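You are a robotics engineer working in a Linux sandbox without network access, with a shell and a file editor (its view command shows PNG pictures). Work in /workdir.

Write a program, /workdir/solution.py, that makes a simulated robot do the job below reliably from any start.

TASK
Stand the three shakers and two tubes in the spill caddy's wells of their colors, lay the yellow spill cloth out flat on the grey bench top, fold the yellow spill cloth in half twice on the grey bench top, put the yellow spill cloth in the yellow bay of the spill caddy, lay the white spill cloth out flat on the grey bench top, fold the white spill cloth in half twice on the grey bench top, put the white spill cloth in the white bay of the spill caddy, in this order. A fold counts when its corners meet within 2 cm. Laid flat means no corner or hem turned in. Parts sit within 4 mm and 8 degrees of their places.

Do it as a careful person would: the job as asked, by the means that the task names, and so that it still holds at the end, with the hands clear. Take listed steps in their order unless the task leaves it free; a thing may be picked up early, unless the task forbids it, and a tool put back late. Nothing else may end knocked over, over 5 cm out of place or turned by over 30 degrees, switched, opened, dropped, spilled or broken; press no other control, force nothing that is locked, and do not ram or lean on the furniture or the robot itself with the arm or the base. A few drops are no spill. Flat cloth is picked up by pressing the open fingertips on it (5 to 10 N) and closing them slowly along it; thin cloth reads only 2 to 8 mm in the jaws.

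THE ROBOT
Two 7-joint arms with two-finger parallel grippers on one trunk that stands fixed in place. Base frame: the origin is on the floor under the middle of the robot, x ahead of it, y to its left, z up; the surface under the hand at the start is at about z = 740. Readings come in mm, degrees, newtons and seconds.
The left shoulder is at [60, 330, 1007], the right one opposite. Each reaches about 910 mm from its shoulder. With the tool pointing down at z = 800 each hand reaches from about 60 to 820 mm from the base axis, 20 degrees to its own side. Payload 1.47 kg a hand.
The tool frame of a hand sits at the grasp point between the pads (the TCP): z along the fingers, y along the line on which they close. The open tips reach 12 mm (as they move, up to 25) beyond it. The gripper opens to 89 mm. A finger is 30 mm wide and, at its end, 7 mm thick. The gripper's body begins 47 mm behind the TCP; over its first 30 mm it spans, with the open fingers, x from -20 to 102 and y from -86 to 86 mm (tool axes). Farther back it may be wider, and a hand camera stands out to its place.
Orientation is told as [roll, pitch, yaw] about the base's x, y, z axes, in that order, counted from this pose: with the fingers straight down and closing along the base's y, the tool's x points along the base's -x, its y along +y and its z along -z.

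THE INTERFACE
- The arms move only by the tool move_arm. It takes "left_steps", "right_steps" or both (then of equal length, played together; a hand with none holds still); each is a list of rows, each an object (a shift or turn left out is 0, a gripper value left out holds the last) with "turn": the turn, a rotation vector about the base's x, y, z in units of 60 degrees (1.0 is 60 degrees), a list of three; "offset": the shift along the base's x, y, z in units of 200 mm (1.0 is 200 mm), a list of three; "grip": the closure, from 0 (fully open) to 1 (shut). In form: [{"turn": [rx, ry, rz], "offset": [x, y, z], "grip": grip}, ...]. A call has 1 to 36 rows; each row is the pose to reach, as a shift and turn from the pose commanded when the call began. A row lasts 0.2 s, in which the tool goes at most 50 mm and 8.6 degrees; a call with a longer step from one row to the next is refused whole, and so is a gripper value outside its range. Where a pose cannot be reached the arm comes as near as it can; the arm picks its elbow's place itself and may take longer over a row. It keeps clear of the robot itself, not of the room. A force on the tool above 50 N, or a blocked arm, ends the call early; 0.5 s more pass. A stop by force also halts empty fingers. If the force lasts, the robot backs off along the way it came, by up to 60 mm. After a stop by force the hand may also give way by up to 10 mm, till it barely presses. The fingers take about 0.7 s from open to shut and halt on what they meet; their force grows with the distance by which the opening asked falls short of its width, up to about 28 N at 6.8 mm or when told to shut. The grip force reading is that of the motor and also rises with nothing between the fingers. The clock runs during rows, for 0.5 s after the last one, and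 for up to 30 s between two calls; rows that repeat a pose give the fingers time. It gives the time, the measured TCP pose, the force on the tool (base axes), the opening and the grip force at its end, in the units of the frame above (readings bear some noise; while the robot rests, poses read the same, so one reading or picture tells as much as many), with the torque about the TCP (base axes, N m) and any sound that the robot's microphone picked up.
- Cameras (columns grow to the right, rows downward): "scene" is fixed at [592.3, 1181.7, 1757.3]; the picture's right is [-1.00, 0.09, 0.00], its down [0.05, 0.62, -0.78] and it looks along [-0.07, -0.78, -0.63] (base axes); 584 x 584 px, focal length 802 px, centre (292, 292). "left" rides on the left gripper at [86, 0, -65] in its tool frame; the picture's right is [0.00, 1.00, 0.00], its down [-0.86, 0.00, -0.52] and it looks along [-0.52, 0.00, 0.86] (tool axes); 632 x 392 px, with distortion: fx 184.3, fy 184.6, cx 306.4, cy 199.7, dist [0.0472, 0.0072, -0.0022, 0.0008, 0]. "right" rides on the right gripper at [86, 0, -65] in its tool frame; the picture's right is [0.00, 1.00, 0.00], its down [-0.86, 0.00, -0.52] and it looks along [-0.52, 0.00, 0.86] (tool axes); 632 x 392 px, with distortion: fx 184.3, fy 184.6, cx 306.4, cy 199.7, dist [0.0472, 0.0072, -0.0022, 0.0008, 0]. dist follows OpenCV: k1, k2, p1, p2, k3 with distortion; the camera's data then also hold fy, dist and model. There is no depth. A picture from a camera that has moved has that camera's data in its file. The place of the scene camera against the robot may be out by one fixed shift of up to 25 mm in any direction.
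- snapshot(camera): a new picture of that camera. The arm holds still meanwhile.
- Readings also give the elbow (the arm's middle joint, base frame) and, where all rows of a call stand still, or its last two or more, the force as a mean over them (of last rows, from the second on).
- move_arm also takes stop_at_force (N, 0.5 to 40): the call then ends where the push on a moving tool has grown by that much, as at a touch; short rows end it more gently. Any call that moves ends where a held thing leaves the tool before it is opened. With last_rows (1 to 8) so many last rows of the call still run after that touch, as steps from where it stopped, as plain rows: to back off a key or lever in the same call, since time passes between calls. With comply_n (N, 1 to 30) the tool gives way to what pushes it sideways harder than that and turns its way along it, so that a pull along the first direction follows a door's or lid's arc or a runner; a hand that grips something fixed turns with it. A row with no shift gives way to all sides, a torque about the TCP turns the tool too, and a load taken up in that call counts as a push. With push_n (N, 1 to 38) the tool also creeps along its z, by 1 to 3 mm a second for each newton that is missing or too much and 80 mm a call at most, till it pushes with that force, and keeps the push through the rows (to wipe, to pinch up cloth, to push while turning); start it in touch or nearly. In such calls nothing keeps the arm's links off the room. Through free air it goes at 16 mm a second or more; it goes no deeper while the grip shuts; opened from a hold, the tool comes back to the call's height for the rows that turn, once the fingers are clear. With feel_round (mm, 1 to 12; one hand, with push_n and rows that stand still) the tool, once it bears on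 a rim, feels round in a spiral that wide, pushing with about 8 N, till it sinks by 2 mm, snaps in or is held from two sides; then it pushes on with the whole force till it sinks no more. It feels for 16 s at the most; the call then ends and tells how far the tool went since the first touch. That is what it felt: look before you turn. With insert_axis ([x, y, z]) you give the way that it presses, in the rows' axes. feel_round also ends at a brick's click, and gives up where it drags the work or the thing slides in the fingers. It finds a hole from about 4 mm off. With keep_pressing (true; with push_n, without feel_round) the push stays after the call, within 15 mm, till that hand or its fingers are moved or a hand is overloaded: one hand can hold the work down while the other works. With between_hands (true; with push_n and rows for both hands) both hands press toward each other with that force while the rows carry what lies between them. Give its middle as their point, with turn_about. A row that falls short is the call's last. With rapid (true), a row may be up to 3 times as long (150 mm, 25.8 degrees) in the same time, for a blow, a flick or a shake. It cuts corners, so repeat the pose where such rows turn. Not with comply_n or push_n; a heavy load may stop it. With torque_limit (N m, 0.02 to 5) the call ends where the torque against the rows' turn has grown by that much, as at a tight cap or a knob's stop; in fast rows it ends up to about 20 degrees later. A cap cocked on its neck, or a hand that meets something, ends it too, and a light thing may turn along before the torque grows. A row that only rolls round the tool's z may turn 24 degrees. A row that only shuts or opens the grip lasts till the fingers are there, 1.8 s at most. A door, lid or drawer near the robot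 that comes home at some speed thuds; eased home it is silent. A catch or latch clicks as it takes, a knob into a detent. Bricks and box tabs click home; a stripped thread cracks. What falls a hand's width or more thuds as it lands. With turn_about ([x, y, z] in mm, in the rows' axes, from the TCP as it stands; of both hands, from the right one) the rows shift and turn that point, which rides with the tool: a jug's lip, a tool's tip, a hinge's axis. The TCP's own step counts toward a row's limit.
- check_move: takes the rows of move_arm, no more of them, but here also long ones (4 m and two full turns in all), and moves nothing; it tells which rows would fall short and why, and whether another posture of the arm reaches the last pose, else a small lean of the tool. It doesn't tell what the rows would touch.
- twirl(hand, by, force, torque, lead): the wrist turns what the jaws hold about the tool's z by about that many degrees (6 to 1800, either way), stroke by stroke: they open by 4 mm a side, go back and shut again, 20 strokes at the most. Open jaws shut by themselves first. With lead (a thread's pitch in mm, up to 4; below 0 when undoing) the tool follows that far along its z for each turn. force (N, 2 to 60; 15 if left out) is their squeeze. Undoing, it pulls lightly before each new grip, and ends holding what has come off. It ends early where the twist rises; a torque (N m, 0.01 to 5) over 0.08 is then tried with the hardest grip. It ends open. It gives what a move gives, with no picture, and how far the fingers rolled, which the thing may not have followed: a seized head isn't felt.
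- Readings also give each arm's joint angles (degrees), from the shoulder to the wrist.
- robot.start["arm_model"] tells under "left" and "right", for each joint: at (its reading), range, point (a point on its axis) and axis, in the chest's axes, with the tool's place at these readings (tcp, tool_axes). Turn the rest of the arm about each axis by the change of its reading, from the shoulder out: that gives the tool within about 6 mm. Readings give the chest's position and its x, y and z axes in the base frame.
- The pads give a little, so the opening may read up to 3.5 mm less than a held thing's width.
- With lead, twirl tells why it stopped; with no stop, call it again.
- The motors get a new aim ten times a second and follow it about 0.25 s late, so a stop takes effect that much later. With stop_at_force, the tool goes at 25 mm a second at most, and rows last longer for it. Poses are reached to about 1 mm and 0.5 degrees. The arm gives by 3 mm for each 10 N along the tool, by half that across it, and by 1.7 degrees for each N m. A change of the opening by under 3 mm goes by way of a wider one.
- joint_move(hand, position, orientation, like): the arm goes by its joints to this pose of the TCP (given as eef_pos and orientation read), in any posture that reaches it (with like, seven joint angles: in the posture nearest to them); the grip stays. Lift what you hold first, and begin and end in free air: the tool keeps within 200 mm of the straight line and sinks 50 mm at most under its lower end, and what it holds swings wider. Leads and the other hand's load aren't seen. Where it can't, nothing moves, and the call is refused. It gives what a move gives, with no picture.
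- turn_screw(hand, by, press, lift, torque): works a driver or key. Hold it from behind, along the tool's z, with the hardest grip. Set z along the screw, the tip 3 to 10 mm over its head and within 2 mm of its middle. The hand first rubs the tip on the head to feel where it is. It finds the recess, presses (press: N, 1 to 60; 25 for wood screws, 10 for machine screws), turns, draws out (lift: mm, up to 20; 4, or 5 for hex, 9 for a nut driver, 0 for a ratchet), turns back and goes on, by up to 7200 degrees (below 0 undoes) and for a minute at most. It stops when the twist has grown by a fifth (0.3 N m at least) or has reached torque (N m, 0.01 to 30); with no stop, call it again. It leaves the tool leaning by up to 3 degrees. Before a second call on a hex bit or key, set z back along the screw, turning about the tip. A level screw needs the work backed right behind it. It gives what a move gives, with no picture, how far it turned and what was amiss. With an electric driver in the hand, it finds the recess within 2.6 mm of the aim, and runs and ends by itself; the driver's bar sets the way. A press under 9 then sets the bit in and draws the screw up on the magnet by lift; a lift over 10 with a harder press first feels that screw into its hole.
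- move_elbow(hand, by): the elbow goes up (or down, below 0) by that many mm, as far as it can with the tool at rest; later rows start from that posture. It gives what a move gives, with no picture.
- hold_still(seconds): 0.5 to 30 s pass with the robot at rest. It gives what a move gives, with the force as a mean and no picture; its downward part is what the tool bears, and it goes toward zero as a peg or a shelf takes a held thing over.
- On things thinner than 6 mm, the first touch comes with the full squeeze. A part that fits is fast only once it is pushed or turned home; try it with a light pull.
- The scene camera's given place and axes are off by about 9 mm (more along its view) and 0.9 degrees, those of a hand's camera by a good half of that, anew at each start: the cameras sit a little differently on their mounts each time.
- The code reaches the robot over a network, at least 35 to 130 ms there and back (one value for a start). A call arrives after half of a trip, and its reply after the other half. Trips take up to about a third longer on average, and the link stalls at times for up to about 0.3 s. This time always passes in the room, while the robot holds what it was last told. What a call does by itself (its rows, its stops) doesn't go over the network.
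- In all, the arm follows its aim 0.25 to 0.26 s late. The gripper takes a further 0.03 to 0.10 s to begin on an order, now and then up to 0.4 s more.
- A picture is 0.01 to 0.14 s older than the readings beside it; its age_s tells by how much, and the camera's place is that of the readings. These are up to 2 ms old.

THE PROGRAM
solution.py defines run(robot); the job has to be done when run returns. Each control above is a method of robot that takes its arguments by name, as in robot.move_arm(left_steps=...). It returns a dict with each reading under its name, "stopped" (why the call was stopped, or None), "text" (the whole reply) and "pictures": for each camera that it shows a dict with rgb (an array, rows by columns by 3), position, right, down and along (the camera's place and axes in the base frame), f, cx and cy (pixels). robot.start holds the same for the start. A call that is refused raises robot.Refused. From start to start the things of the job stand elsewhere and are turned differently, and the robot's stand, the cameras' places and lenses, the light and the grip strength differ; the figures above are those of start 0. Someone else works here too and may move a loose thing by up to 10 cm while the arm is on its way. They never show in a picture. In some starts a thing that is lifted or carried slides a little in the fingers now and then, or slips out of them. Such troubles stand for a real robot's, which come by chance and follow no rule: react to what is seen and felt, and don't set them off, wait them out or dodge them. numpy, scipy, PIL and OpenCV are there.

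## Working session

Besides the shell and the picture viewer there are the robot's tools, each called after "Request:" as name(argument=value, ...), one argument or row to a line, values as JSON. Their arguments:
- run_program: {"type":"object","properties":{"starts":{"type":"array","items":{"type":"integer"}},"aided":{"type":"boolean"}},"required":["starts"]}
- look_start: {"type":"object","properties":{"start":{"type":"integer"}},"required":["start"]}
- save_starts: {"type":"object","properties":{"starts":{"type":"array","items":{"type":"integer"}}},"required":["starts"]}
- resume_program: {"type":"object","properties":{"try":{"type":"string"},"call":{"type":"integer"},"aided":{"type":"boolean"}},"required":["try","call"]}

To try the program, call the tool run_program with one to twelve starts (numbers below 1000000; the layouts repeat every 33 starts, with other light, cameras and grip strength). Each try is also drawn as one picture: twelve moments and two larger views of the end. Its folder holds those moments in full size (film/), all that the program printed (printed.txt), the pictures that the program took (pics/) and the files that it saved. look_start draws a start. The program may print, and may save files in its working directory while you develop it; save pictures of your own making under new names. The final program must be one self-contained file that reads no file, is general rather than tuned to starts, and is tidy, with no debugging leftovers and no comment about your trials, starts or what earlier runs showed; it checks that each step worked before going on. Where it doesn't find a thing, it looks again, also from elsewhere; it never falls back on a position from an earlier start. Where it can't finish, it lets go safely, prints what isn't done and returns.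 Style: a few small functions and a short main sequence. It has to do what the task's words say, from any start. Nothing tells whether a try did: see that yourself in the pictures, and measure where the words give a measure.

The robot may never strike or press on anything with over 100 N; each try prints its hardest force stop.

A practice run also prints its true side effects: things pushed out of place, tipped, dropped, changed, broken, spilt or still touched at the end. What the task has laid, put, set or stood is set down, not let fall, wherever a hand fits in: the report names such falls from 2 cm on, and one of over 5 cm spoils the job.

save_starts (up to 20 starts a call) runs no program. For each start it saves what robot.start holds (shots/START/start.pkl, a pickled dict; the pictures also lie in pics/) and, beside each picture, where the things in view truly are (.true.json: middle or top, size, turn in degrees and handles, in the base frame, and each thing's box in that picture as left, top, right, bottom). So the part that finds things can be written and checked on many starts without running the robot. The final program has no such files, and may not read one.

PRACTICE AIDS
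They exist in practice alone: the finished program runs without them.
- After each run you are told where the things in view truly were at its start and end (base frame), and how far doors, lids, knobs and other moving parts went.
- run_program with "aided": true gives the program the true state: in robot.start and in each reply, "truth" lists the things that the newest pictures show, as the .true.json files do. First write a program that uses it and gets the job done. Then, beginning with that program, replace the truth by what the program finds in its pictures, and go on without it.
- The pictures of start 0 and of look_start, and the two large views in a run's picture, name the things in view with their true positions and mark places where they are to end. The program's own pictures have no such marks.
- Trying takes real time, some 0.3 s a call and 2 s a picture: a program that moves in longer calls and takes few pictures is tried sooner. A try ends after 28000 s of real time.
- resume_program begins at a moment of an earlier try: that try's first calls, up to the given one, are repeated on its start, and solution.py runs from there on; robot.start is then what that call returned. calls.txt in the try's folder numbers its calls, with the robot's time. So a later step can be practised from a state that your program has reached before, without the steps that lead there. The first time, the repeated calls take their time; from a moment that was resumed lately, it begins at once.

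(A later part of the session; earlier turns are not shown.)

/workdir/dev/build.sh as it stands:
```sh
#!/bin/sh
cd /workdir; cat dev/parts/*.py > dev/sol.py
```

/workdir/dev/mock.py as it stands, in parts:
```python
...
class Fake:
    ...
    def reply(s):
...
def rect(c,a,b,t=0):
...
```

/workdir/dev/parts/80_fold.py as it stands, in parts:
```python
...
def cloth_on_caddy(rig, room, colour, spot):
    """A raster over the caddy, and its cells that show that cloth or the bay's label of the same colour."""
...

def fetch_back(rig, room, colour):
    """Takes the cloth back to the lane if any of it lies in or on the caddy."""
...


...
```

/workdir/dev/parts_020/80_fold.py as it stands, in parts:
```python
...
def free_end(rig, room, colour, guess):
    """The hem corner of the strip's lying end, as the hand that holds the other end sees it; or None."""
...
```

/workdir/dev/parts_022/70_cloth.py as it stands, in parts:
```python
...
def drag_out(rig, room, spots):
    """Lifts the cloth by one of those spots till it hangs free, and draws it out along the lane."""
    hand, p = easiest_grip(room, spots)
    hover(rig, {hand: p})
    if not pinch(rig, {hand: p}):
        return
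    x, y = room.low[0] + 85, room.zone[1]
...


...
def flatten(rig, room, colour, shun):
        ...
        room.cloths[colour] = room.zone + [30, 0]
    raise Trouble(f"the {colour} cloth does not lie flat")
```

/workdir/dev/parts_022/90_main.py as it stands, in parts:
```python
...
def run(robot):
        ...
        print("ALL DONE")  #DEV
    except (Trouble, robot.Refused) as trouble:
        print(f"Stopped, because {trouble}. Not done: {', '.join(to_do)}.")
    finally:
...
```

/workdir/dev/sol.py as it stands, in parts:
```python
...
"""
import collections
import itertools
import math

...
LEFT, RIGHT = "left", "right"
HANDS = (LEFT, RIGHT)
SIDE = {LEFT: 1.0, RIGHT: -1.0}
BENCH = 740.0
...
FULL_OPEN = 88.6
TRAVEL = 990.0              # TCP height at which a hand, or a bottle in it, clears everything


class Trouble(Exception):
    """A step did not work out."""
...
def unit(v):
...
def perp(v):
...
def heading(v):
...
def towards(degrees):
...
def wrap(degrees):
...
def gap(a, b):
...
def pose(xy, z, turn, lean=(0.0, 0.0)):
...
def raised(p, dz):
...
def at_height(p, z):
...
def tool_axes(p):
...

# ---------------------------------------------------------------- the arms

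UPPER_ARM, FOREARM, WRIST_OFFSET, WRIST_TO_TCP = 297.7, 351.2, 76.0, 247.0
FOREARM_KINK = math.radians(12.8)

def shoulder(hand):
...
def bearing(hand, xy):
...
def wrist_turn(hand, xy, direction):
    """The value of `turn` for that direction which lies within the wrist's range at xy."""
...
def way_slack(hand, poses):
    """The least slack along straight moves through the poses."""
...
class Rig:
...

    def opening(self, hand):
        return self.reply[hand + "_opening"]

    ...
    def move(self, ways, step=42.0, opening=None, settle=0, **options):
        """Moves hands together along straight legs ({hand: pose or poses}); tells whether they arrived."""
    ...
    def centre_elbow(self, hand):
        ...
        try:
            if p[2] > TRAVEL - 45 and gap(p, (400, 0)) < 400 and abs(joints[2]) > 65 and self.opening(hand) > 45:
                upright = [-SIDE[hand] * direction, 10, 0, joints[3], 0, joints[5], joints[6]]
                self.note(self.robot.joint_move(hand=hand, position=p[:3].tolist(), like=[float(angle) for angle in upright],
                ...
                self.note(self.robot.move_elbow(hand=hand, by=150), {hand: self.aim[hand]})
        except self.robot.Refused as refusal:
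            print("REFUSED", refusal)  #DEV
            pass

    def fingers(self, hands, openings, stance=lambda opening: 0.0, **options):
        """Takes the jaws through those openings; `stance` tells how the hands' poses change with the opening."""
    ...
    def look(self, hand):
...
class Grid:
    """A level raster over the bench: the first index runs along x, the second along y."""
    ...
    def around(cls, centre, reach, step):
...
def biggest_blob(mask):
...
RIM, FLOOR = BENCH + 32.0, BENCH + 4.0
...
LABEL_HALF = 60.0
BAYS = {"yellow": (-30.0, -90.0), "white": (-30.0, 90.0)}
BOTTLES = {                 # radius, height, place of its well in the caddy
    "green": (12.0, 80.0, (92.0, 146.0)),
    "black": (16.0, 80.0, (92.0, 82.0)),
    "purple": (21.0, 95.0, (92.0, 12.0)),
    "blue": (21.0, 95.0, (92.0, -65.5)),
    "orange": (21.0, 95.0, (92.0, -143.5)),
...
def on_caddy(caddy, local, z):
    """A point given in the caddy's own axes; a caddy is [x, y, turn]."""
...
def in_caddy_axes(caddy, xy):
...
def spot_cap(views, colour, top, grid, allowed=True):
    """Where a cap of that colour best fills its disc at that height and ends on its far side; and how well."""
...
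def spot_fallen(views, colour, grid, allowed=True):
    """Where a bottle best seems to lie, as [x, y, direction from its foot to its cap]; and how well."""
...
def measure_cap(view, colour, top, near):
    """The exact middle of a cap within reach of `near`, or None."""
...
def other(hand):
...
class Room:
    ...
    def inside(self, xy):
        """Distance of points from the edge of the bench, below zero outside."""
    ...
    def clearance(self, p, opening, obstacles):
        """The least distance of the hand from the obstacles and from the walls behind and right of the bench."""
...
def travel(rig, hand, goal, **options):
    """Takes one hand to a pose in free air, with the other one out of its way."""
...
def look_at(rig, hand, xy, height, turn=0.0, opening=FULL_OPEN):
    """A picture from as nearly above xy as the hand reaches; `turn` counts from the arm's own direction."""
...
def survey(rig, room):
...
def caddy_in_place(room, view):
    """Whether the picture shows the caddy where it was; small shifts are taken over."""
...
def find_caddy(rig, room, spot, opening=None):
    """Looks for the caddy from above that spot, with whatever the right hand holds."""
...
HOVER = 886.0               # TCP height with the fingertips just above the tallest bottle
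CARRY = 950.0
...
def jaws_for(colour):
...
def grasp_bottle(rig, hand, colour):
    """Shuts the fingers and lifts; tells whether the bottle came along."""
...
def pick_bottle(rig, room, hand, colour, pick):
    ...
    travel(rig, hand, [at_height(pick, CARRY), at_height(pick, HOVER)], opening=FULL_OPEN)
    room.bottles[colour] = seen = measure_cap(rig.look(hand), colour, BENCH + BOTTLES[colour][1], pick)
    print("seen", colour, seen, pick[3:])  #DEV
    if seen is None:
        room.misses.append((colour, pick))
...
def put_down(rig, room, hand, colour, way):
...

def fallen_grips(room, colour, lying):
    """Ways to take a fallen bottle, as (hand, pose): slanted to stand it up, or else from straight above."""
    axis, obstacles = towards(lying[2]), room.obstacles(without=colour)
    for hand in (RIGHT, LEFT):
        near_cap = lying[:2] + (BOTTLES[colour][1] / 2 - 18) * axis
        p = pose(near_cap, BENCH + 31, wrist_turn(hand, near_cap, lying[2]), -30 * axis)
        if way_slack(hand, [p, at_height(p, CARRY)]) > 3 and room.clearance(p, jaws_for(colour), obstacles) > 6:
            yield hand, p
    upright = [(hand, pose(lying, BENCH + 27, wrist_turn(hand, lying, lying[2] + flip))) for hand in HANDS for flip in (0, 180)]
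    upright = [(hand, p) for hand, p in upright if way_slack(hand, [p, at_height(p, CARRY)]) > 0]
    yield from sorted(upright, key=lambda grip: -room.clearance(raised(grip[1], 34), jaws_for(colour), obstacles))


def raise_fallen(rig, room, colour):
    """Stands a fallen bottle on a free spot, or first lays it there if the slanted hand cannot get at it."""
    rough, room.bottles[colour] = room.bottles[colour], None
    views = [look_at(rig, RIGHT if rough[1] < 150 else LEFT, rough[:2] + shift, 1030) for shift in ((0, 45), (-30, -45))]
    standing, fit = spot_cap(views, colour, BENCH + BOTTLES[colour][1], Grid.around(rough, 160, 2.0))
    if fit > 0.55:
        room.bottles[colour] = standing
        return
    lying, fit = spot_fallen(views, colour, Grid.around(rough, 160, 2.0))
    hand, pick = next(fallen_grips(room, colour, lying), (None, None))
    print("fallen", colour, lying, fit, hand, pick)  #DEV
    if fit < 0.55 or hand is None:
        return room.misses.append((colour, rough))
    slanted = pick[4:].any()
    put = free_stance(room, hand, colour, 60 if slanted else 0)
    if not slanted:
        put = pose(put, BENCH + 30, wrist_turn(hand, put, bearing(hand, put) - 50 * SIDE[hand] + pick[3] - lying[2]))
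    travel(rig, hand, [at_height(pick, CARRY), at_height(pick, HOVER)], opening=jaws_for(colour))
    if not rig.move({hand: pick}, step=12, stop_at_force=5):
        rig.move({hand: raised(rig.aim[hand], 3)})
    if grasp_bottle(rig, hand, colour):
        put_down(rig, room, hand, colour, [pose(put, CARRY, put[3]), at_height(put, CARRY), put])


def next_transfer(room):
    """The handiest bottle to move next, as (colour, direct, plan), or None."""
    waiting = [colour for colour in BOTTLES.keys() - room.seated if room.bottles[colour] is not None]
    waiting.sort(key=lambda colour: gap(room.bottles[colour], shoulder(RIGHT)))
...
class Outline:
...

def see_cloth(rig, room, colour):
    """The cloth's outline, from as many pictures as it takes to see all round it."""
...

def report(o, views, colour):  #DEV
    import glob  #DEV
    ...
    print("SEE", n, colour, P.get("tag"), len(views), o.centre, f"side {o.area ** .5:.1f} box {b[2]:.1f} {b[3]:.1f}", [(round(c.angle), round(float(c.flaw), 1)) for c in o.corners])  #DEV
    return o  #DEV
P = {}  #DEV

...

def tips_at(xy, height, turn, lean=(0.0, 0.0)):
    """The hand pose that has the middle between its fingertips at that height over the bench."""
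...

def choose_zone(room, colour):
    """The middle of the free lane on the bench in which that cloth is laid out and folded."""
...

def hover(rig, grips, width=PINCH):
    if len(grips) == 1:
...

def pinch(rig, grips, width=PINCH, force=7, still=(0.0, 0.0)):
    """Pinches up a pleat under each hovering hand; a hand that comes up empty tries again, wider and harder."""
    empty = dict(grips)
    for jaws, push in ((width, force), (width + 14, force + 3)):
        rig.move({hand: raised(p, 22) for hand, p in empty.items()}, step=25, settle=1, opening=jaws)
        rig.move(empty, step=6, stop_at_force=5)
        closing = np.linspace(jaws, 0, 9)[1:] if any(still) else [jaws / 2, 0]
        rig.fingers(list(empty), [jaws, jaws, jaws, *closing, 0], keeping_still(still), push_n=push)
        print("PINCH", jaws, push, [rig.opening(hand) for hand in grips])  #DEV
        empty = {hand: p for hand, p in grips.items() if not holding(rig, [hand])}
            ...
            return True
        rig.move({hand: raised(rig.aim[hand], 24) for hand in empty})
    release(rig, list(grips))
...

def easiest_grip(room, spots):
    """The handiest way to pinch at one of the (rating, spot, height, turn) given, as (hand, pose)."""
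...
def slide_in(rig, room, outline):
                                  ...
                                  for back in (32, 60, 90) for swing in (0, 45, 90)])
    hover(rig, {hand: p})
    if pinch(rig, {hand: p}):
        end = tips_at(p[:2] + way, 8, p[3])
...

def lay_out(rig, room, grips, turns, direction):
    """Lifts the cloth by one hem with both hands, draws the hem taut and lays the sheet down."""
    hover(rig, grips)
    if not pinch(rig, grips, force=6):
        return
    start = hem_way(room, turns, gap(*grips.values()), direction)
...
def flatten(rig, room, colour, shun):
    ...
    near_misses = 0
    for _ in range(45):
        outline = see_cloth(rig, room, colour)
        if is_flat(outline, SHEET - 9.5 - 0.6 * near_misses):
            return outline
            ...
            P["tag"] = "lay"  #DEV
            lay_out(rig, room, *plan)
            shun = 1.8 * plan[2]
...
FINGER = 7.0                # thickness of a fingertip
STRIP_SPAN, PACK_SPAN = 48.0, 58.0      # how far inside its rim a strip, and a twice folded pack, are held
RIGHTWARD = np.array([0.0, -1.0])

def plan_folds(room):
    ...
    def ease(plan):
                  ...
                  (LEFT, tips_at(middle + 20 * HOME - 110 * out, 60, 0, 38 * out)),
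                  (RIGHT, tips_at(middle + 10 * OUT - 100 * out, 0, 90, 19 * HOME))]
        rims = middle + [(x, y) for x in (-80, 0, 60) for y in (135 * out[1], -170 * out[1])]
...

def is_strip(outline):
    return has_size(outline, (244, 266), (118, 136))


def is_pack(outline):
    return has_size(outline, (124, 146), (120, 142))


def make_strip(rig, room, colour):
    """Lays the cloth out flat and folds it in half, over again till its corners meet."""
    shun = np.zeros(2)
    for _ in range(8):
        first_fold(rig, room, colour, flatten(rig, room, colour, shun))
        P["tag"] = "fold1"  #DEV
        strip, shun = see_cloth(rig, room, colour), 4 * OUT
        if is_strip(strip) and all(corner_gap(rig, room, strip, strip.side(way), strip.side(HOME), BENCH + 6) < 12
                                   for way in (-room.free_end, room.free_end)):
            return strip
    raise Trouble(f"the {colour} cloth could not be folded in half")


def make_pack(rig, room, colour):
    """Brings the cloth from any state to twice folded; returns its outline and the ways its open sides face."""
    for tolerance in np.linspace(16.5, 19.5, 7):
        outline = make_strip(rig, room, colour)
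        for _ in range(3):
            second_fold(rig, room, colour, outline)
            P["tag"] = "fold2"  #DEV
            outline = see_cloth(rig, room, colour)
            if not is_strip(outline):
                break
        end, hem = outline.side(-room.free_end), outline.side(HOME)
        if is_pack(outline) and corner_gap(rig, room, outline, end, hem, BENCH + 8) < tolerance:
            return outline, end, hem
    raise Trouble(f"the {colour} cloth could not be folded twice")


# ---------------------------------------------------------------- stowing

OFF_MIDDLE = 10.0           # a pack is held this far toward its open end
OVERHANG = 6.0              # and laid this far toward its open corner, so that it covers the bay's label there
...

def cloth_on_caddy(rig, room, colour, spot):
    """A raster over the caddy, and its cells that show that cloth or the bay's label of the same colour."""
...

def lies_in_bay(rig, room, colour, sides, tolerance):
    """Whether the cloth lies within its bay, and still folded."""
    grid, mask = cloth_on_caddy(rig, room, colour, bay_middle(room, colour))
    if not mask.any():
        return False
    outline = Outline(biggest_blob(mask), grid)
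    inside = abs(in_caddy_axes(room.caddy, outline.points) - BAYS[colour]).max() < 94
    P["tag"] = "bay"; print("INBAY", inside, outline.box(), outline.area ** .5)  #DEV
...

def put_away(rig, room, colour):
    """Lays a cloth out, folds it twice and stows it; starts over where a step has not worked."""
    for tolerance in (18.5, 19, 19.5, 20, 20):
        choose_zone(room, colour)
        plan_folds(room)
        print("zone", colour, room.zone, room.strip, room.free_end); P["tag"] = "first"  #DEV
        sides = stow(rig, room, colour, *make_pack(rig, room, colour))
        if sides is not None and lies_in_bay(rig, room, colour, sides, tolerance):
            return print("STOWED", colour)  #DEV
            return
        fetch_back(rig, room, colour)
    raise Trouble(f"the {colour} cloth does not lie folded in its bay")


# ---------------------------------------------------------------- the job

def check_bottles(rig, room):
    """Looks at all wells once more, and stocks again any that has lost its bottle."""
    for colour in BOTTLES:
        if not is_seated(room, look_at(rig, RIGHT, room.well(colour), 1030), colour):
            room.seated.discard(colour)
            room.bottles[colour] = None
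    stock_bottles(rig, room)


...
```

```bash
cd /workdir; cp -r dev/parts dev/parts_023; python3 - <<'E'
import re
def sub(f,a,b,n=1):
    p='dev/parts/'+f; s=open(p).read(); assert s.count(a)>=1,(f,a); assert n==0 or s.count(a)==n,(f,a,s.count(a)); open(p,'w').write(s.replace(a,b))
# core
sub('10_core.py','import collections\n','import collections\nimport contextlib\n')
sub('10_core.py','''        try:
            if p[2] > TRAVEL - 45''','''        with contextlib.suppress(self.robot.Refused):
            if p[2] > TRAVEL - 45''')
sub('10_core.py','''        except self.robot.Refused as refusal:
            print("REFUSED", refusal)  #DEV
            pass
''','')
sub('10_core.py','''clears everything
''','''clears everything
TIME_LIMIT = 4500.0         # seconds after which no step is tried again
''')
sub('10_core.py','''    def opening(self, hand):
''','''    def has_time(self):
        return self.reply["t"] < TIME_LIMIT

    def opening(self, hand):
''')
# bottles
sub('50_bottles.py','''    room.bottles[colour] = seen = measure_cap(rig.look(hand), colour, BENCH + BOTTLES[colour][1], pick)
''','''    seen = measure_cap(rig.look(hand), colour, BENCH + BOTTLES[colour][1], pick)
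    room.bottles[colour] = seen = seen if seen is not None and room.inside(seen) > 10 else None
''')
s=open('dev/parts/50_bottles.py').read()
a=s.index('def fallen_grips'); b=s.index('def next_transfer')
s=s[:a]+'''def fallen_grips(room, colour, lying):
    """Ways to take a fallen bottle, as (hand, pose, whether it can then be stood up); the best first."""
    axis, obstacles, jaws = towards(lying[2]), room.obstacles(without=colour), jaws_for(colour)
    for hand in (RIGHT, LEFT):
        near_cap = lying[:2] + (BOTTLES[colour][1] / 2 - 18) * axis
        p = pose(near_cap, BENCH + 31, wrist_turn(hand, near_cap, lying[2]), -30 * axis)
        if way_slack(hand, [p, at_height(p, CARRY)]) > 3 and room.clearance(p, jaws, obstacles) > 6:
            yield hand, p, True
    options = []
    for hand, flip, lean, swing in itertools.product(HANDS, (0, 180), (0, 10, 20, 30, 40, 50), (0, -35, 35)):
        slant = lean * towards(bearing(hand, lying) + swing)
        askew = abs(slant @ perp(axis))
        p = tips_at(lying[:2], 1.5 + abs(slant @ axis) / 4 + askew * jaws / 110, wrist_turn(hand, lying, lying[2] + flip), slant)
        if askew < 36 and way_slack(hand, [p, at_height(p, CARRY)]) > 0:
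            options.append((askew + lean / 4 - min(room.clearance(raised(p, 34), jaws, obstacles), 15), hand, p))
    for _, hand, p in sorted(options, key=lambda option: option[0]):
        yield hand, p, False


def raise_fallen(rig, room, colour):
    """Stands a fallen bottle on a free spot, or first lays it there if the slanted hand cannot get at it."""
    rough, room.bottles[colour] = room.bottles[colour], None
    views = [look_at(rig, RIGHT if rough[1] < 150 else LEFT, rough[:2] + shift, 1030) for shift in ((0, 45), (-30, -45))]
    grid = Grid.around(rough, 160, 2.0)
    standing, fit = spot_cap(views, colour, BENCH + BOTTLES[colour][1], grid, room.inside(grid.xy) > 10)
    if fit > 0.55:
        room.bottles[colour] = standing
        return
    lying, fit = spot_fallen(views, colour, grid, room.inside(grid.xy) > 10)
    hand, pick, stands = next(fallen_grips(room, colour, lying), (None, None, None))
    print("fallen", colour, lying, fit, hand, pick)  #DEV
    if fit < 0.55 or hand is None:
        return room.misses.append((colour, rough))
    put = free_stance(room, hand, colour, 60 if stands else 0)
    if not stands:
        turn = wrist_turn(hand, put, bearing(hand, put) - 50 * SIDE[hand] + pick[3] - lying[2])
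        put = pose(put, pick[2] + 3, *((pick[3], pick[4:]) if pick[4:].any() else (turn,)))
    travel(rig, hand, [at_height(pick, CARRY), at_height(pick, HOVER)], opening=jaws_for(colour))
    if not rig.move({hand: pick}, step=12, stop_at_force=5):
        rig.move({hand: raised(rig.aim[hand], 3)})
    if grasp_bottle(rig, hand, colour):
        put_down(rig, room, hand, colour, [pose(put, CARRY, put[3]), at_height(put, CARRY), put])


'''+s[b:]
open('dev/parts/50_bottles.py','w').write(s)
# outline
s=open('dev/parts/60_outline.py').read()
a=s.index('def see_cloth'); b=s.index('def report')
s=s[:a]+'''def trace_cloth(rig, room, colour):
    """The cloth's outline, from as many pictures as it takes to see all round it; None if it is not there."""
    views, spot = [], room.cloths[colour]
    while True:
        hand = RIGHT if gap(room.cloths[colour], shoulder(RIGHT)) < 760 and room.cloths[colour][1] < room.zone[1] + 170 else LEFT
        views.append(look_at(rig, hand, spot, 1120))
        grid = Grid.around(room.cloths[colour], 330, 1.5)
        mask, seen = cloth_mask(views, room, colour, grid)
        if mask.sum() * grid.step ** 2 < 3000:
            return None
        room.cloths[colour] = grid.xy[mask].mean(axis=0)
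        unseen = ndimage.binary_dilation(mask, iterations=4) & ~seen
        if not unseen.any() or len(views) == 3:
            report(Outline(mask, grid), views, colour)  #DEV
            return Outline(mask, grid)
        spot = (grid.xy[biggest_blob(unseen)].mean(axis=0) * 2 + room.cloths[colour]) / 3


'''+s[b:].replace("    return o  #DEV\n","")
open('dev/parts/60_outline.py','w').write(s)
# cloth
f='70_cloth.py'
s=open('dev/parts/'+f).read()
a=s.index('def tips_at'); b=s.index('def choose_zone'); tips=s[a:b]; open('dev/parts/'+f,'w').write(s[:a]+s[b:])
sub('10_core.py','''

# ---------------------------------------------------------------- the arms''','\n\n'+tips.rstrip()+'''


# ---------------------------------------------------------------- the arms''')
sub(f,'''def pinch(rig, grips, width=PINCH, force=7, still=(0.0, 0.0)):
    """Pinches up a pleat under each hovering hand; a hand that comes up empty tries again, wider and harder."""
    empty = dict(grips)
''','''def pinch(rig, grips, width=PINCH, force=7):
    """Pinches up a pleat with each hand; a hand that comes up empty tries again, wider and harder."""
    hover(rig, grips, width)
    empty = dict(grips)
''')
sub(f,'''        rig.move({hand: raised(p, 22) for hand, p in empty.items()}, step=25, settle=1, opening=jaws)
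''','''        rig.move({hand: raised(p, 32) for hand, p in empty.items()}, step=25, settle=1, opening=jaws)
''')
sub(f,'''        closing = np.linspace(jaws, 0, 9)[1:] if any(still) else [jaws / 2, 0]
        rig.fingers(list(empty), [jaws, jaws, jaws, *closing, 0], keeping_still(still), push_n=push)
''','''        rig.fingers(list(empty), [jaws, jaws, jaws, jaws / 2, 0, 0], push_n=push)
''')
sub(f,'raised(rig.aim[hand], 24) for hand in empty','raised(rig.aim[hand], 32) for hand in empty')
sub(f,'    hover(rig, {hand: p})\n','',2)
sub(f,'def hover(rig, grips, width=PINCH):','def hover(rig, grips, width):')
sub(f,'''def lay_out(rig, room, grips, turns, direction):
    """Lifts the cloth by one hem with both hands, draws the hem taut and lays the sheet down."""
    hover(rig, grips)
    if not pinch(rig, grips, force=6):
''','''def lay_out(rig, room, grips, turns, direction, doubled):
    """Lifts the cloth by one hem with both hands, draws the hem taut and lays the sheet down.

    A `doubled` cloth is pinched lightly, so that its lower layer stays behind.
    """
    if not pinch(rig, grips, *((42, 3.5) if doubled else (PINCH, 6))):
''')
sub(f,'lay_out(rig, room, *plan)','lay_out(rig, room, *plan, doubled=150 ** 2 < outline.area < 195 ** 2)')
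sub(f,'''    for _ in range(45):
        outline = see_cloth(rig, room, colour)
        if is_flat(outline, SHEET - 9.5 - 0.6 * near_misses):''','''    while rig.has_time():
        outline = see_cloth(rig, room, colour)
        if is_flat(outline, SHEET - 9 - min(0.5 * near_misses, 5)):''')
sub(f,'''def easiest_grip(room, spots):''','''def strip_off(rig, room, hand):
    """Frees a hand of a cloth that may have caught on a finger: trails it onto the lane, where the other hand pins it."""
    helper, side = other(hand), np.array([0.0, SIDE[hand]])
    way = trail(tips_at(room.zone + 40 * side, 14, 90 * SIDE[hand], -22 * side), side, ((190, 270), (170, 170), (30, 16), (0, 0)))
    pin = tips_at(room.zone - 40 * side, LAYER, 90 * SIDE[helper], 22 * side)
    travel(rig, hand, way[0], opening=36)
    rig.move({hand: way[:-1]}, step=28)
    rig.move({hand: way[-1]}, step=12, stop_at_force=5)
    rig.move({helper: [at_height(pin, TRAVEL - 30) - [*(80 * side), 0, 0, 0, 0], raised(pin, 40)]}, step=30, opening=24, settle=1)
    rig.move({helper: pin}, step=6, stop_at_force=5)
    rig.fingers([helper], [24] * 4, push_n=12, keep_pressing=True)
    for leaving in (hand, helper):
        back = rig.aim[leaving] - [*(110 * tool_axes(rig.aim[leaving])[:, 2]), 0, 0, 0]
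        rig.move({leaving: [back, at_height(back, TRAVEL - 30) + [0, 60 * SIDE[leaving], 0, 0, 0, 0]]}, step=20)


def see_cloth(rig, room, colour):
    """The cloth's outline. If it is not where it was left, the fingers are cleared and the whole bench is searched."""
    for _ in range(3):
        expected = room.cloths.setdefault(colour, room.zone)
        outline = trace_cloth(rig, room, colour)
        if outline is not None and gap(outline.centre, expected) < 175:
            return outline
        print("NOTE cloth lost", expected, outline and outline.centre)  #DEV
        for hand in HANDS:
            strip_off(rig, room, hand)
        survey(rig, room)
    raise Trouble(f"the {colour} cloth was not found")


def easiest_grip(room, spots):''')
# folding
f='80_fold.py'
sub(f,'''STRIP_SPAN, PACK_SPAN = 48.0, 58.0      # how far inside its rim a strip, and a twice folded pack, are held
''','''STRIP_SPAN = 48.0           # how far inside its end the once folded strip is held
''')
sub(f,'''(RIGHT, tips_at(middle + 10 * OUT - 100 * out, 0, 90, 19 * HOME))]''','''(RIGHT, tips_at(middle + 50 * HOME - 115 * out, 0, 45 * out[1] * -1, 14 * (out + OUT)))]''')
sub(f,'''    hover(rig, grips)
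    if pinch''','''    if pinch''')
s=open('dev/parts/'+f).read()
a=s.index('def is_strip')
s=s[:a]+'''def is_strip(outline):
    return has_size(outline, (244, 266), (118, 136))


def make_strip(rig, room, colour):
    """Lays the cloth out flat and folds it in half, over again till its corners meet."""
    shun = np.zeros(2)
    while True:
        first_fold(rig, room, colour, flatten(rig, room, colour, shun))
        P["tag"] = "fold1"  #DEV
        strip, shun = see_cloth(rig, room, colour), 4 * OUT
        if is_strip(strip) and all(corner_gap(rig, room, strip, strip.side(way), strip.side(HOME), BENCH + 6) < 12
                                   for way in (-room.free_end, room.free_end)):
            return strip


# ---------------------------------------------------------------- the twice folded pack

PACK_SPAN = 62.0            # how far inside its open corner a pack is held
PACK_RELEASE = 50.0         # opening at which it is let go
OVERHANG = 8.0              # it is laid this far toward that corner, so that it covers the bay's label there
Pack = collections.namedtuple("Pack", "middle tip out depth gap")       # `out` points to the open corner, at `tip`


def measure_pack(rig, room, outline):
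    """The pack with that outline, and how far apart its corners lie; None if it is no pack."""
    if not has_size(outline, (124, 150), (120, 142)):
        return None
    end, hem = outline.side(-room.free_end), outline.side(HOME)
    out = unit(end + hem)
    return Pack(outline.box()[0], outline.rim(outer_corner(outline.points, end, hem) - 40 * out, out), out,
                np.ptp(outline.points @ out), corner_gap(rig, room, outline, end, hem, BENCH + 8))


def lifting_way(pack, flip):
    """The way from the grip on a pack's open corner up to where it hangs free; `flip` is to the hand's camera side."""
    turn = wrist_turn(RIGHT, pack.tip, heading(pack.out) + flip)
    profile = ((-12, 0, 19), (2, 45, 0), (37, pack.depth - PACK_SPAN + 30, 0))
    return [tips_at(pack.tip - (PACK_SPAN + back) * pack.out, up, turn, -tilt * pack.out) for back, up, tilt in profile]


def laying_way(middle, level, out, depth, turn, lean=np.zeros(2)):
    """The way that lays a hanging pack down about that middle, with its open corner toward `out`."""
    hang = depth - PACK_SPAN
    profile = ((0, hang + 26, 0), (0, hang - 2, 0), (27, hang - 12, 5), (hang - 14, 38, 15), (hang + 8, 14, 15))
    return [tips_at(middle + (along - depth / 2) * out, level - BENCH + up, turn, lean - tilt * out) for along, up, tilt in profile]


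def hardship(room, way, obstacles):
    """A cost that is near zero where the right hand has reach and room on its way with a pack."""
    spare = way_slack(RIGHT, way)
    free = min(room.clearance(p, PACK_RELEASE if p[2] < RIM + 20 else 20, obstacles) for p in way)
    return max(-spare, 0) + 50 * (free < 1) - min(spare, 20) / 20 - min(free, 10) / 10


def lift_pack(rig, pack, flip):
    grip, *way = lifting_way(pack, flip)
    return pinch_rim(rig, RIGHT, pack.tip, pack.out, PACK_SPAN, 4, grip[3]) and rig.move({RIGHT: way}, step=14, settle=3)


def even_out(rig, room, pack):
    """Hangs the pack up by its open corner and lays it down again, which draws its layers together."""
    flip = min((90, -90), key=lambda flip: hardship(room, lifting_way(pack, flip), room.obstacles(None)))
    top = raised(lifting_way(pack, flip)[-1], 15)
    way = laying_way(pack.middle + 3 * pack.out, BENCH, pack.out, pack.depth, top[3])
    if lift_pack(rig, pack, flip) and rig.move({RIGHT: [top, at_height(way[0], top[2])]}, step=25, settle=2):
        rig.move({RIGHT: way}, step=14)
    release(rig, [RIGHT], PACK_RELEASE, -pack.out)


def make_pack(rig, room, colour, strip, tolerance):
    """Folds the strip in half; returns the pack if its corners meet within the tolerance, else None."""
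    for _ in range(3):
        second_fold(rig, room, colour, strip)
        P["tag"] = "fold2"  #DEV
        strip = see_cloth(rig, room, colour)
        if not is_strip(strip):
            break
    pack = measure_pack(rig, room, strip)
    for hopeless in (26, 22, 19):
        if pack is not None and tolerance <= pack.gap < hopeless:
            even_out(rig, room, pack)
            P["tag"] = "even"  #DEV
            pack = measure_pack(rig, room, see_cloth(rig, room, colour))
    return pack if pack is not None and pack.gap < tolerance else None


# ---------------------------------------------------------------- stowing

def bay_middle(room, colour):
    return on_caddy(room.caddy, BAYS[colour], FLOOR)[:2]


def bay_way(room, colour, depth, flip):
    """The handiest way to lay a hanging pack into its bay, as (cost, the way its open corner then points, poses)."""
    middle, obstacles, options = bay_middle(room, colour), room.obstacles(None), []
    ahead = towards(bearing(RIGHT, middle))
    for quarter, lean in itertools.product((45, 135, 225, 315), (0, 10, 20, 30, 40)):
        out = towards(room.caddy[2] + quarter)
        way = laying_way(middle + OVERHANG * out, FLOOR, out, depth, wrist_turn(RIGHT, middle, heading(out) + flip), lean * ahead)
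        opened = way[-1] + [*(18 * out), 0, 0, 0, 0]
        awkward = lean * (0.2 + abs(ahead @ perp(out)) + max(ahead @ out, 0)) / 10
        options.append((awkward + hardship(room, [at_height(way[0], 940), *way, opened], obstacles), out, way))
    return min(options, key=lambda option: option[0])


def stow(rig, room, colour, pack):
    """Lifts the pack by its open corner and lays it into its bay; returns the way that corner points there, or None."""
    flip = min((90, -90), key=lambda flip: bay_way(room, colour, pack.depth, flip)[0]
               + hardship(room, lifting_way(pack, flip), room.obstacles(None)))
    over = [at_height(p, CARRY) for p in (lifting_way(pack, flip)[-1], bay_way(room, colour, pack.depth, flip)[2][0])]
    if not (lift_pack(rig, pack, flip) and rig.move({RIGHT: over}, step=30, settle=2)):
        return release(rig, [RIGHT], PACK_RELEASE, -pack.out)
    if not caddy_in_place(room, rig.look(RIGHT)):
        print("CADDY MOVED?")  #DEV
        find_caddy(rig, room, room.caddy[:2])
    _, out, way = bay_way(room, colour, pack.depth, flip)
    print("bay", flip, f"cost {_:.1f} quarter {wrap(heading(out) - room.caddy[2]):.0f}", way[0])  #DEV
    rig.move({RIGHT: [at_height(way[0], CARRY), *way]}, step=14)
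    release(rig, [RIGHT], PACK_RELEASE, -out)
    return out


'''+s[s.index('def cloth_on_caddy'):s.index('def put_away')]+'''def put_away(rig, room, colour):
    """Lays a cloth out, folds it twice and stows it; starts over, a little less strictly, where a step has not worked."""
    tolerance = 15.0
    while rig.has_time():
        choose_zone(room, colour)
        plan_folds(room)
        print("zone", colour, room.zone, room.strip, room.free_end); P["tag"] = "first"  #DEV
        try:
            pack = make_pack(rig, room, colour, make_strip(rig, room, colour), tolerance)
            if pack is not None:
                if lies_in_bay(rig, room, colour, stow(rig, room, colour, pack), min(tolerance + 2, FOLD_LIMIT)):
                    print("STOWED", colour)  #DEV
                    return
                fetch_back(rig, room, colour)
        except (Trouble, rig.robot.Refused) as trouble:
            print(f"Starting over with the {colour} cloth, because {trouble}.")
            clear_hands(rig, room)
            survey(rig, room)
            fetch_back(rig, room, colour)
        tolerance = min(tolerance + 0.6, FOLD_LIMIT - 1)
    raise Trouble(f"the {colour} cloth does not lie folded in its bay")


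'''
s=s.replace('''def lies_in_bay(rig, room, colour, sides, tolerance):
    """Whether the cloth lies within its bay, and still folded."""
''','''def lies_in_bay(rig, room, colour, out, tolerance):
    """Whether the cloth lies within its bay and still folded, with its open corner toward `out`."""
''').replace('''    if not mask.any():
        return False
    outline = Outline(biggest_blob(mask), grid)
''','''    if out is None or not mask.any():
        return False
    outline = Outline(biggest_blob(mask), grid)
    sides = [towards(heading(out) + half) for half in (-45, 45)]
''').replace('''RIGHTWARD = ''','''FOLD_LIMIT = 19.0           # the corners of a fold never count as meeting beyond this
RIGHTWARD = ''').replace('45 * out[1] * -1','-45 * out[1]')
open('dev/parts/'+f,'w').write(s)
E
sh dev/build.sh; python3 -m pyflakes dev/sol.py 2>/dev/null; sed -n '/^def room_of/,/^if/p' dev/t12.py | head -20
```

```text
def room_of(s):
    T=truth(s); r=Room(); b=T['grey bench top']; r.low=np.array(b['top'][:2])-[395,596]; r.high=np.array(b['top'][:2])+[395,596]
    y,w=(np.array(T[c+' bay of the spill caddy']['top'][:2],float) for c in BAYS); u=-perp(unit(w-y)); r.caddy=np.array([*((y+w)/2+30*u),heading(u)]); r.seated=set(BOTTLES); return r
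if __name__=='__main__':
```

```bash
cd /workdir; python3 - <<'E'
def sub(f,a,b,n=1):
    p='dev/parts/'+f; s=open(p).read(); assert s.count(a)==n,(f,a,s.count(a)); open(p,'w').write(s.replace(a,b))
f='80_fold.py'
s=open('dev/parts/'+f).read()
s=s[:s.index('def fetch_back')]+'''def fetch_back(rig, room, colour, surely_there):
    """Takes the cloth back to the lane if any of it lies in or on the caddy."""
    for _ in range(4):
        grid, mask = cloth_on_caddy(rig, room, colour, on_caddy(room.caddy, (-30, 0), RIM)[:2])
        from_bays = {name: abs(in_caddy_axes(room.caddy, grid.xy) - bay).max(axis=-1) for name, bay in BAYS.items()}
        off_label = from_bays[colour] - LABEL_HALF
        in_sight = ndimage.binary_opening(mask & (off_label > 1), iterations=2).sum() * grid.step ** 2 > 500
        if not (in_sight or surely_there and mask.any()):
            return
        depth = ndimage.distance_transform_edt(mask) * grid.step
        heights = np.where(np.minimum(*from_bays.values()) < 62, FLOOR + 8, RIM + 6) - BENCH
        cells = room.chance.permutation(np.argwhere(depth >= min(24, 0.7 * depth.max())))[:25]
        spots = [(-min(off_label[i, j], 20) / 20, grid.xy[i, j], heights[i, j], bearing(RIGHT, grid.xy[i, j])) for i, j in cells]
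        if drag_out(rig, room, spots):
            surely_there, room.cloths[colour] = False, room.zone


def fold_and_stow(rig, room, colour, tolerance):
    """One attempt at the three steps for a cloth; tells whether it then lies folded in its bay."""
    choose_zone(room, colour)
    plan_folds(room)
    print("zone", colour, room.zone, room.strip, room.free_end); P["tag"] = "first"  #DEV
    pack = make_pack(rig, room, colour, make_strip(rig, room, colour), tolerance)
    out = None if pack is None else stow(rig, room, colour, pack)
    if out is not None and lies_in_bay(rig, room, colour, out, min(tolerance + 2, FOLD_LIMIT)):
        print("STOWED", colour)  #DEV
        return True
    if pack is not None:
        fetch_back(rig, room, colour, surely_there=out is not None)
    return False


def put_away(rig, room, colour):
    """Lays a cloth out, folds it twice and stows it; starts over, a little less strictly, where a step has not worked."""
    tolerance = 15.0
    for setbacks in itertools.count():
        try:
            survey(rig, room)
            if setbacks:
                fetch_back(rig, room, colour, surely_there=False)
            while not fold_and_stow(rig, room, colour, tolerance):
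                tolerance = min(tolerance + 0.6, FOLD_LIMIT - 1)
            return
        except (Trouble, rig.robot.Refused):
            import traceback; print("NOTE setback", traceback.format_exc())  #DEV
            if setbacks == 3 or not rig.has_time():
                raise
            clear_hands(rig, room)


'''
s=s.replace('if out is None or not mask.any():','if not mask.any():')
open('dev/parts/'+f,'w').write(s)
f='70_cloth.py'
sub(f,'''and draws it out along the lane."""
    hand, p = easiest_grip(room, spots)
    if not pinch(rig, {hand: p}):
        return
''','''and draws it out along the lane; tells whether it got hold."""
    hand, p = easiest_grip(room, spots)
    if not pinch(rig, {hand: p}):
        return False
''')
sub(f,'''step=28)
    release(rig, [hand])
''','''step=28)
    release(rig, [hand])
    return True
''')
sub(f,'''    raise Trouble(f"the {colour} cloth does not lie flat")''','''    raise Trouble(f"the time ran out before the {colour} cloth lay flat")''')
f='90_main.py'
sub(f,'''            survey(rig, room)
            put_away''','''            put_away''')
sub(f,'''    except (Trouble, robot.Refused) as trouble:
''','''    except Exception as trouble:
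        import traceback; print(traceback.format_exc())  #DEV
''')
E
sh dev/build.sh; cat > dev/t25.py <<'E'
from off import *
from t12 import room_of
from mock import rect
import time,sol
np.set_printoptions(precision=0,suppress=True)
def one(s):
    r=room_of(s); o=[]
    sol.corner_gap=lambda *a:5
    for c in BAYS:
        choose_zone(r,c); plan_folds(r); t=time.time()
        pk=measure_pack(None,r,rect(r.strip-[12,0]-88*r.free_end,129,135,2)); ob=r.obstacles(None)
        H={f:hardship(r,lifting_way(pk,f),ob) for f in (90,-90)}; B={f:bay_way(r,c,pk.depth,f) for f in (90,-90)}
        f=min(H,key=lambda f:H[f]+B[f][0]); w=B[f][2]
        over=[at_height(p,CARRY) for p in (lifting_way(pk,f)[-1],w[0])]
        o.append(f"{c[0]} {'RL'[int(r.free_end[1]>0)]} ease {P['ease']:.0f} lift {H[f]:.1f} f{f} bay {B[f][0]:.1f} q{wrap(heading(B[f][1])-r.caddy[2]):.0f} lean {w[0][4:]} sl {way_slack(RIGHT,list(np.linspace(*over,6))):.0f} ({time.time()-t:.1f}s)")
    return f"{s} {r.caddy} "+' | '.join(o)
from multiprocessing import Pool
with Pool(8) as p: print('\n'.join(p.map(one,range(33))))
E
cd dev; nproc; time python3 t25.py
```

```text
2
0 [ 436. -389.  107.] y R ease 22 lift -2.0 f-90 bay -1.4 q-135 lean [0. 0.] sl 72 (1.0s) | w R ease 22 lift -2.0 f-90 bay -1.5 q-135 lean [0. 0.] sl 72 (1.0s)
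1 [ 487. -545.   67.] y R ease 22 lift -2.0 f-90 bay -1.4 q-135 lean [0. 0.] sl 57 (1.0s) | w R ease 22 lift -2.0 f-90 bay -1.5 q-135 lean [0. 0.] sl 58 (1.0s)
2 [ 508. -347.  -49.] y R ease 22 lift -2.0 f-90 bay -1.5 q135 lean [ 0. -0.] sl 21 (1.0s) | w R ease 22 lift -2.0 f-90 bay -1.5 q-135 lean [0. 0.] sl 21 (1.0s)
3 [ 517. -452.  -43.] y R ease 22 lift -2.0 f-90 bay -1.5 q135 lean [ 0. -0.] sl 73 (1.0s) | w R ease 22 lift -2.0 f-90 bay -1.5 q-135 lean [0. 0.] sl 72 (1.0s)
4 [ 653. -389. -117.] y R ease 22 lift -2.0 f-90 bay -1.5 q135 lean [0. 0.] sl 31 (1.0s) | w R ease 22 lift -2.0 f-90 bay 0.0 q-135 lean [10. -1.] sl 15 (1.0s)
5 [ 585. -320.   82.] y R ease 22 lift -2.0 f-90 bay -1.4 q135 lean [0. 0.] sl 16 (1.0s) | w R ease 22 lift -2.0 f-90 bay -1.5 q-135 lean [0. 0.] sl 22 (1.0s)
6 [ 492. -534.  -22.] y R ease 22 lift -2.0 f-90 bay -1.5 q135 lean [ 0. -0.] sl 94 (1.0s) | w R ease 22 lift -2.0 f-90 bay -1.4 q135 lean [ 0. -0.] sl 37 (1.0s)
7 [ 504. -447.   91.] y R ease 22 lift -2.0 f-90 bay -1.4 q-135 lean [0. 0.] sl 37 (1.0s) | w R ease 22 lift -2.0 f-90 bay -1.5 q-135 lean [0. 0.] sl 37 (1.0s)
8 [ 523. -389.   68.] y R ease 22 lift -2.0 f-90 bay -1.5 q135 lean [0. 0.] sl 71 (1.0s) | w R ease 22 lift -2.0 f-90 bay -0.7 q135 lean [0. 0.] sl 71 (1.0s)
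9 [ 445. -239.  -21.] y R ease 6 lift -1.2 f-90 bay -1.5 q135 lean [0. 0.] sl -2 (1.1s) | w L ease 16 lift -2.0 f90 bay -1.5 q-135 lean [0. 0.] sl 48 (1.0s)
10 [ 609. -367.  -80.] y R ease 22 lift -2.0 f-90 bay -1.5 q135 lean [ 0. -0.] sl 73 (1.0s) | w R ease 22 lift -2.0 f-90 bay -0.5 q135 lean [0. 0.] sl 72 (1.0s)
11 [ 562. -393.  108.] y R ease 22 lift -2.0 f-90 bay -1.2 q-45 lean [ 0. -0.] sl 72 (1.0s) | w R ease 22 lift -2.0 f-90 bay -1.5 q-135 lean [0. 0.] sl 72 (1.0s)
12 [ 491. -574.  123.] y R ease 22 lift -2.0 f-90 bay -1.3 q-135 lean [0. 0.] sl 105 (1.0s) | w R ease 22 lift -2.0 f-90 bay -1.5 q-135 lean [0. 0.] sl 72 (1.0s)
13 [ 469. -356.  113.] y R ease 22 lift -2.0 f-90 bay -1.4 q-135 lean [0. 0.] sl 49 (1.0s) | w R ease 22 lift -2.0 f-90 bay -1.5 q-135 lean [0. 0.] sl 49 (1.0s)
14 [ 475. -445. -118.] y R ease 22 lift -2.0 f-90 bay -1.5 q135 lean [ 0. -0.] sl 73 (1.0s) | w R ease 22 lift -2.0 f-90 bay -1.5 q-135 lean [ 0. -0.] sl 72 (1.0s)
15 [ 416. -347.  156.] y R ease 22 lift -2.0 f-90 bay -1.4 q-135 lean [0. 0.] sl 21 (1.0s) | w R ease 22 lift -2.0 f-90 bay -1.5 q-135 lean [ 0. -0.] sl 21 (1.0s)
16 [ 489. -495.   -6.] y R ease 22 lift -2.0 f-90 bay -1.5 q135 lean [ 0. -0.] sl 105 (1.0s) | w R ease 22 lift -2.0 f-90 bay -1.4 q135 lean [ 0. -0.] sl 72 (1.0s)
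17 [ 612. -366. -179.] y R ease 22 lift -2.0 f-90 bay -1.5 q135 lean [0. 0.] sl 23 (1.0s) | w R ease 22 lift -2.0 f-90 bay -1.5 q-135 lean [ 0. -0.] sl 23 (1.0s)
18 [ 550. -353.   85.] y R ease 22 lift -2.0 f-90 bay -1.4 q-135 lean [0. 0.] sl 45 (1.0s) | w R ease 22 lift -2.0 f-90 bay -1.5 q-135 lean [0. 0.] sl 40 (1.0s)
19 [ 591. -349.  160.] y R ease 22 lift -1.5 f-90 bay -1.3 q-45 lean [0. 0.] sl 1 (1.1s) | w R ease 22 lift -1.5 f-90 bay -1.5 q-135 lean [ 0. -0.] sl 1 (1.0s)
20 [ 571. -628.  105.] y R ease 22 lift -2.0 f-90 bay -1.1 q-45 lean [ 0. -0.] sl 15 (1.1s) | w R ease 22 lift -2.0 f-90 bay -1.5 q-135 lean [0. 0.] sl 72 (1.0s)
21 [ 584. -457. -174.] y R ease 22 lift -2.0 f-90 bay -1.5 q135 lean [0. 0.] sl 37 (1.0s) | w R ease 22 lift -2.0 f-90 bay 0.2 q-135 lean [ 9. -4.] sl 37 (1.0s)
22 [ 471. -298.  115.] y R ease 22 lift -2.0 f-90 bay -1.4 q-135 lean [0. 0.] sl 14 (1.0s) | w R ease 22 lift -2.0 f-90 bay -1.5 q-135 lean [0. 0.] sl 14 (1.0s)
23 [ 640. -447.   90.] y R ease 22 lift -2.0 f-90 bay 1.7 q-135 lean [20. -4.] sl 37 (1.0s) | w R ease 22 lift -2.0 f-90 bay -1.5 q-135 lean [0. 0.] sl 37 (0.9s)
24 [ 458. -340.  144.] y R ease 22 lift -2.0 f-90 bay -1.4 q-135 lean [0. 0.] sl 33 (1.0s) | w R ease 22 lift -2.0 f-90 bay -1.5 q-135 lean [ 0. -0.] sl 12 (1.1s)
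25 [ 526. -443.  126.] y R ease 22 lift -2.0 f-90 bay -1.4 q-135 lean [0. 0.] sl 37 (1.0s) | w R ease 22 lift -2.0 f-90 bay -1.5 q-135 lean [0. 0.] sl 37 (0.9s)
26 [ 616. -309.   70.] y R ease 22 lift -1.8 f-90 bay -0.8 q-135 lean [0. 0.] sl 6 (1.0s) | w R ease 22 lift -1.8 f-90 bay -1.4 q135 lean [0. 0.] sl 6 (0.9s)
27 [ 587. -411.   29.] y R ease 22 lift -2.0 f-90 bay -1.5 q135 lean [ 0. -0.] sl 37 (1.0s) | w R ease 22 lift -2.0 f-90 bay -1.4 q135 lean [ 0. -0.] sl 63 (1.0s)
28 [ 628. -210.   97.] y R ease 21 lift -2.0 f-90 bay 0.9 q-135 lean [10.  2.] sl 22 (1.0s) | w R ease 21 lift -2.0 f-90 bay -1.5 q-135 lean [0. 0.] sl 23 (1.0s)
29 [ 405. -348.    9.] y R ease 22 lift -2.0 f-90 bay -1.3 q-45 lean [0. 0.] sl 32 (1.1s) | w R ease 22 lift -2.0 f-90 bay -0.6 q135 lean [0. 0.] sl 32 (0.8s)
30 [ 475. -381.   96.] y R ease 22 lift -2.0 f-90 bay -1.4 q-135 lean [0. 0.] sl 73 (1.0s) | w R ease 22 lift -2.0 f-90 bay -1.5 q-135 lean [0. 0.] sl 72 (0.9s)
31 [ 475. -371.  113.] y R ease 22 lift -2.0 f-90 bay -1.4 q-135 lean [0. 0.] sl 65 (1.0s) | w R ease 22 lift -2.0 f-90 bay -1.5 q-135 lean [0. 0.] sl 57 (0.8s)
32 [ 448. -481.  -69.] y R ease 22 lift -2.0 f-90 bay -1.5 q135 lean [ 0. -0.] sl 105 (0.2s) | w R ease 22 lift -2.0 f-90 bay -1.5 q-135 lean [ 0. -0.] sl 72 (0.2s)
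real	0m14.935s
user	0m27.261s
sys	0m0.319s
```

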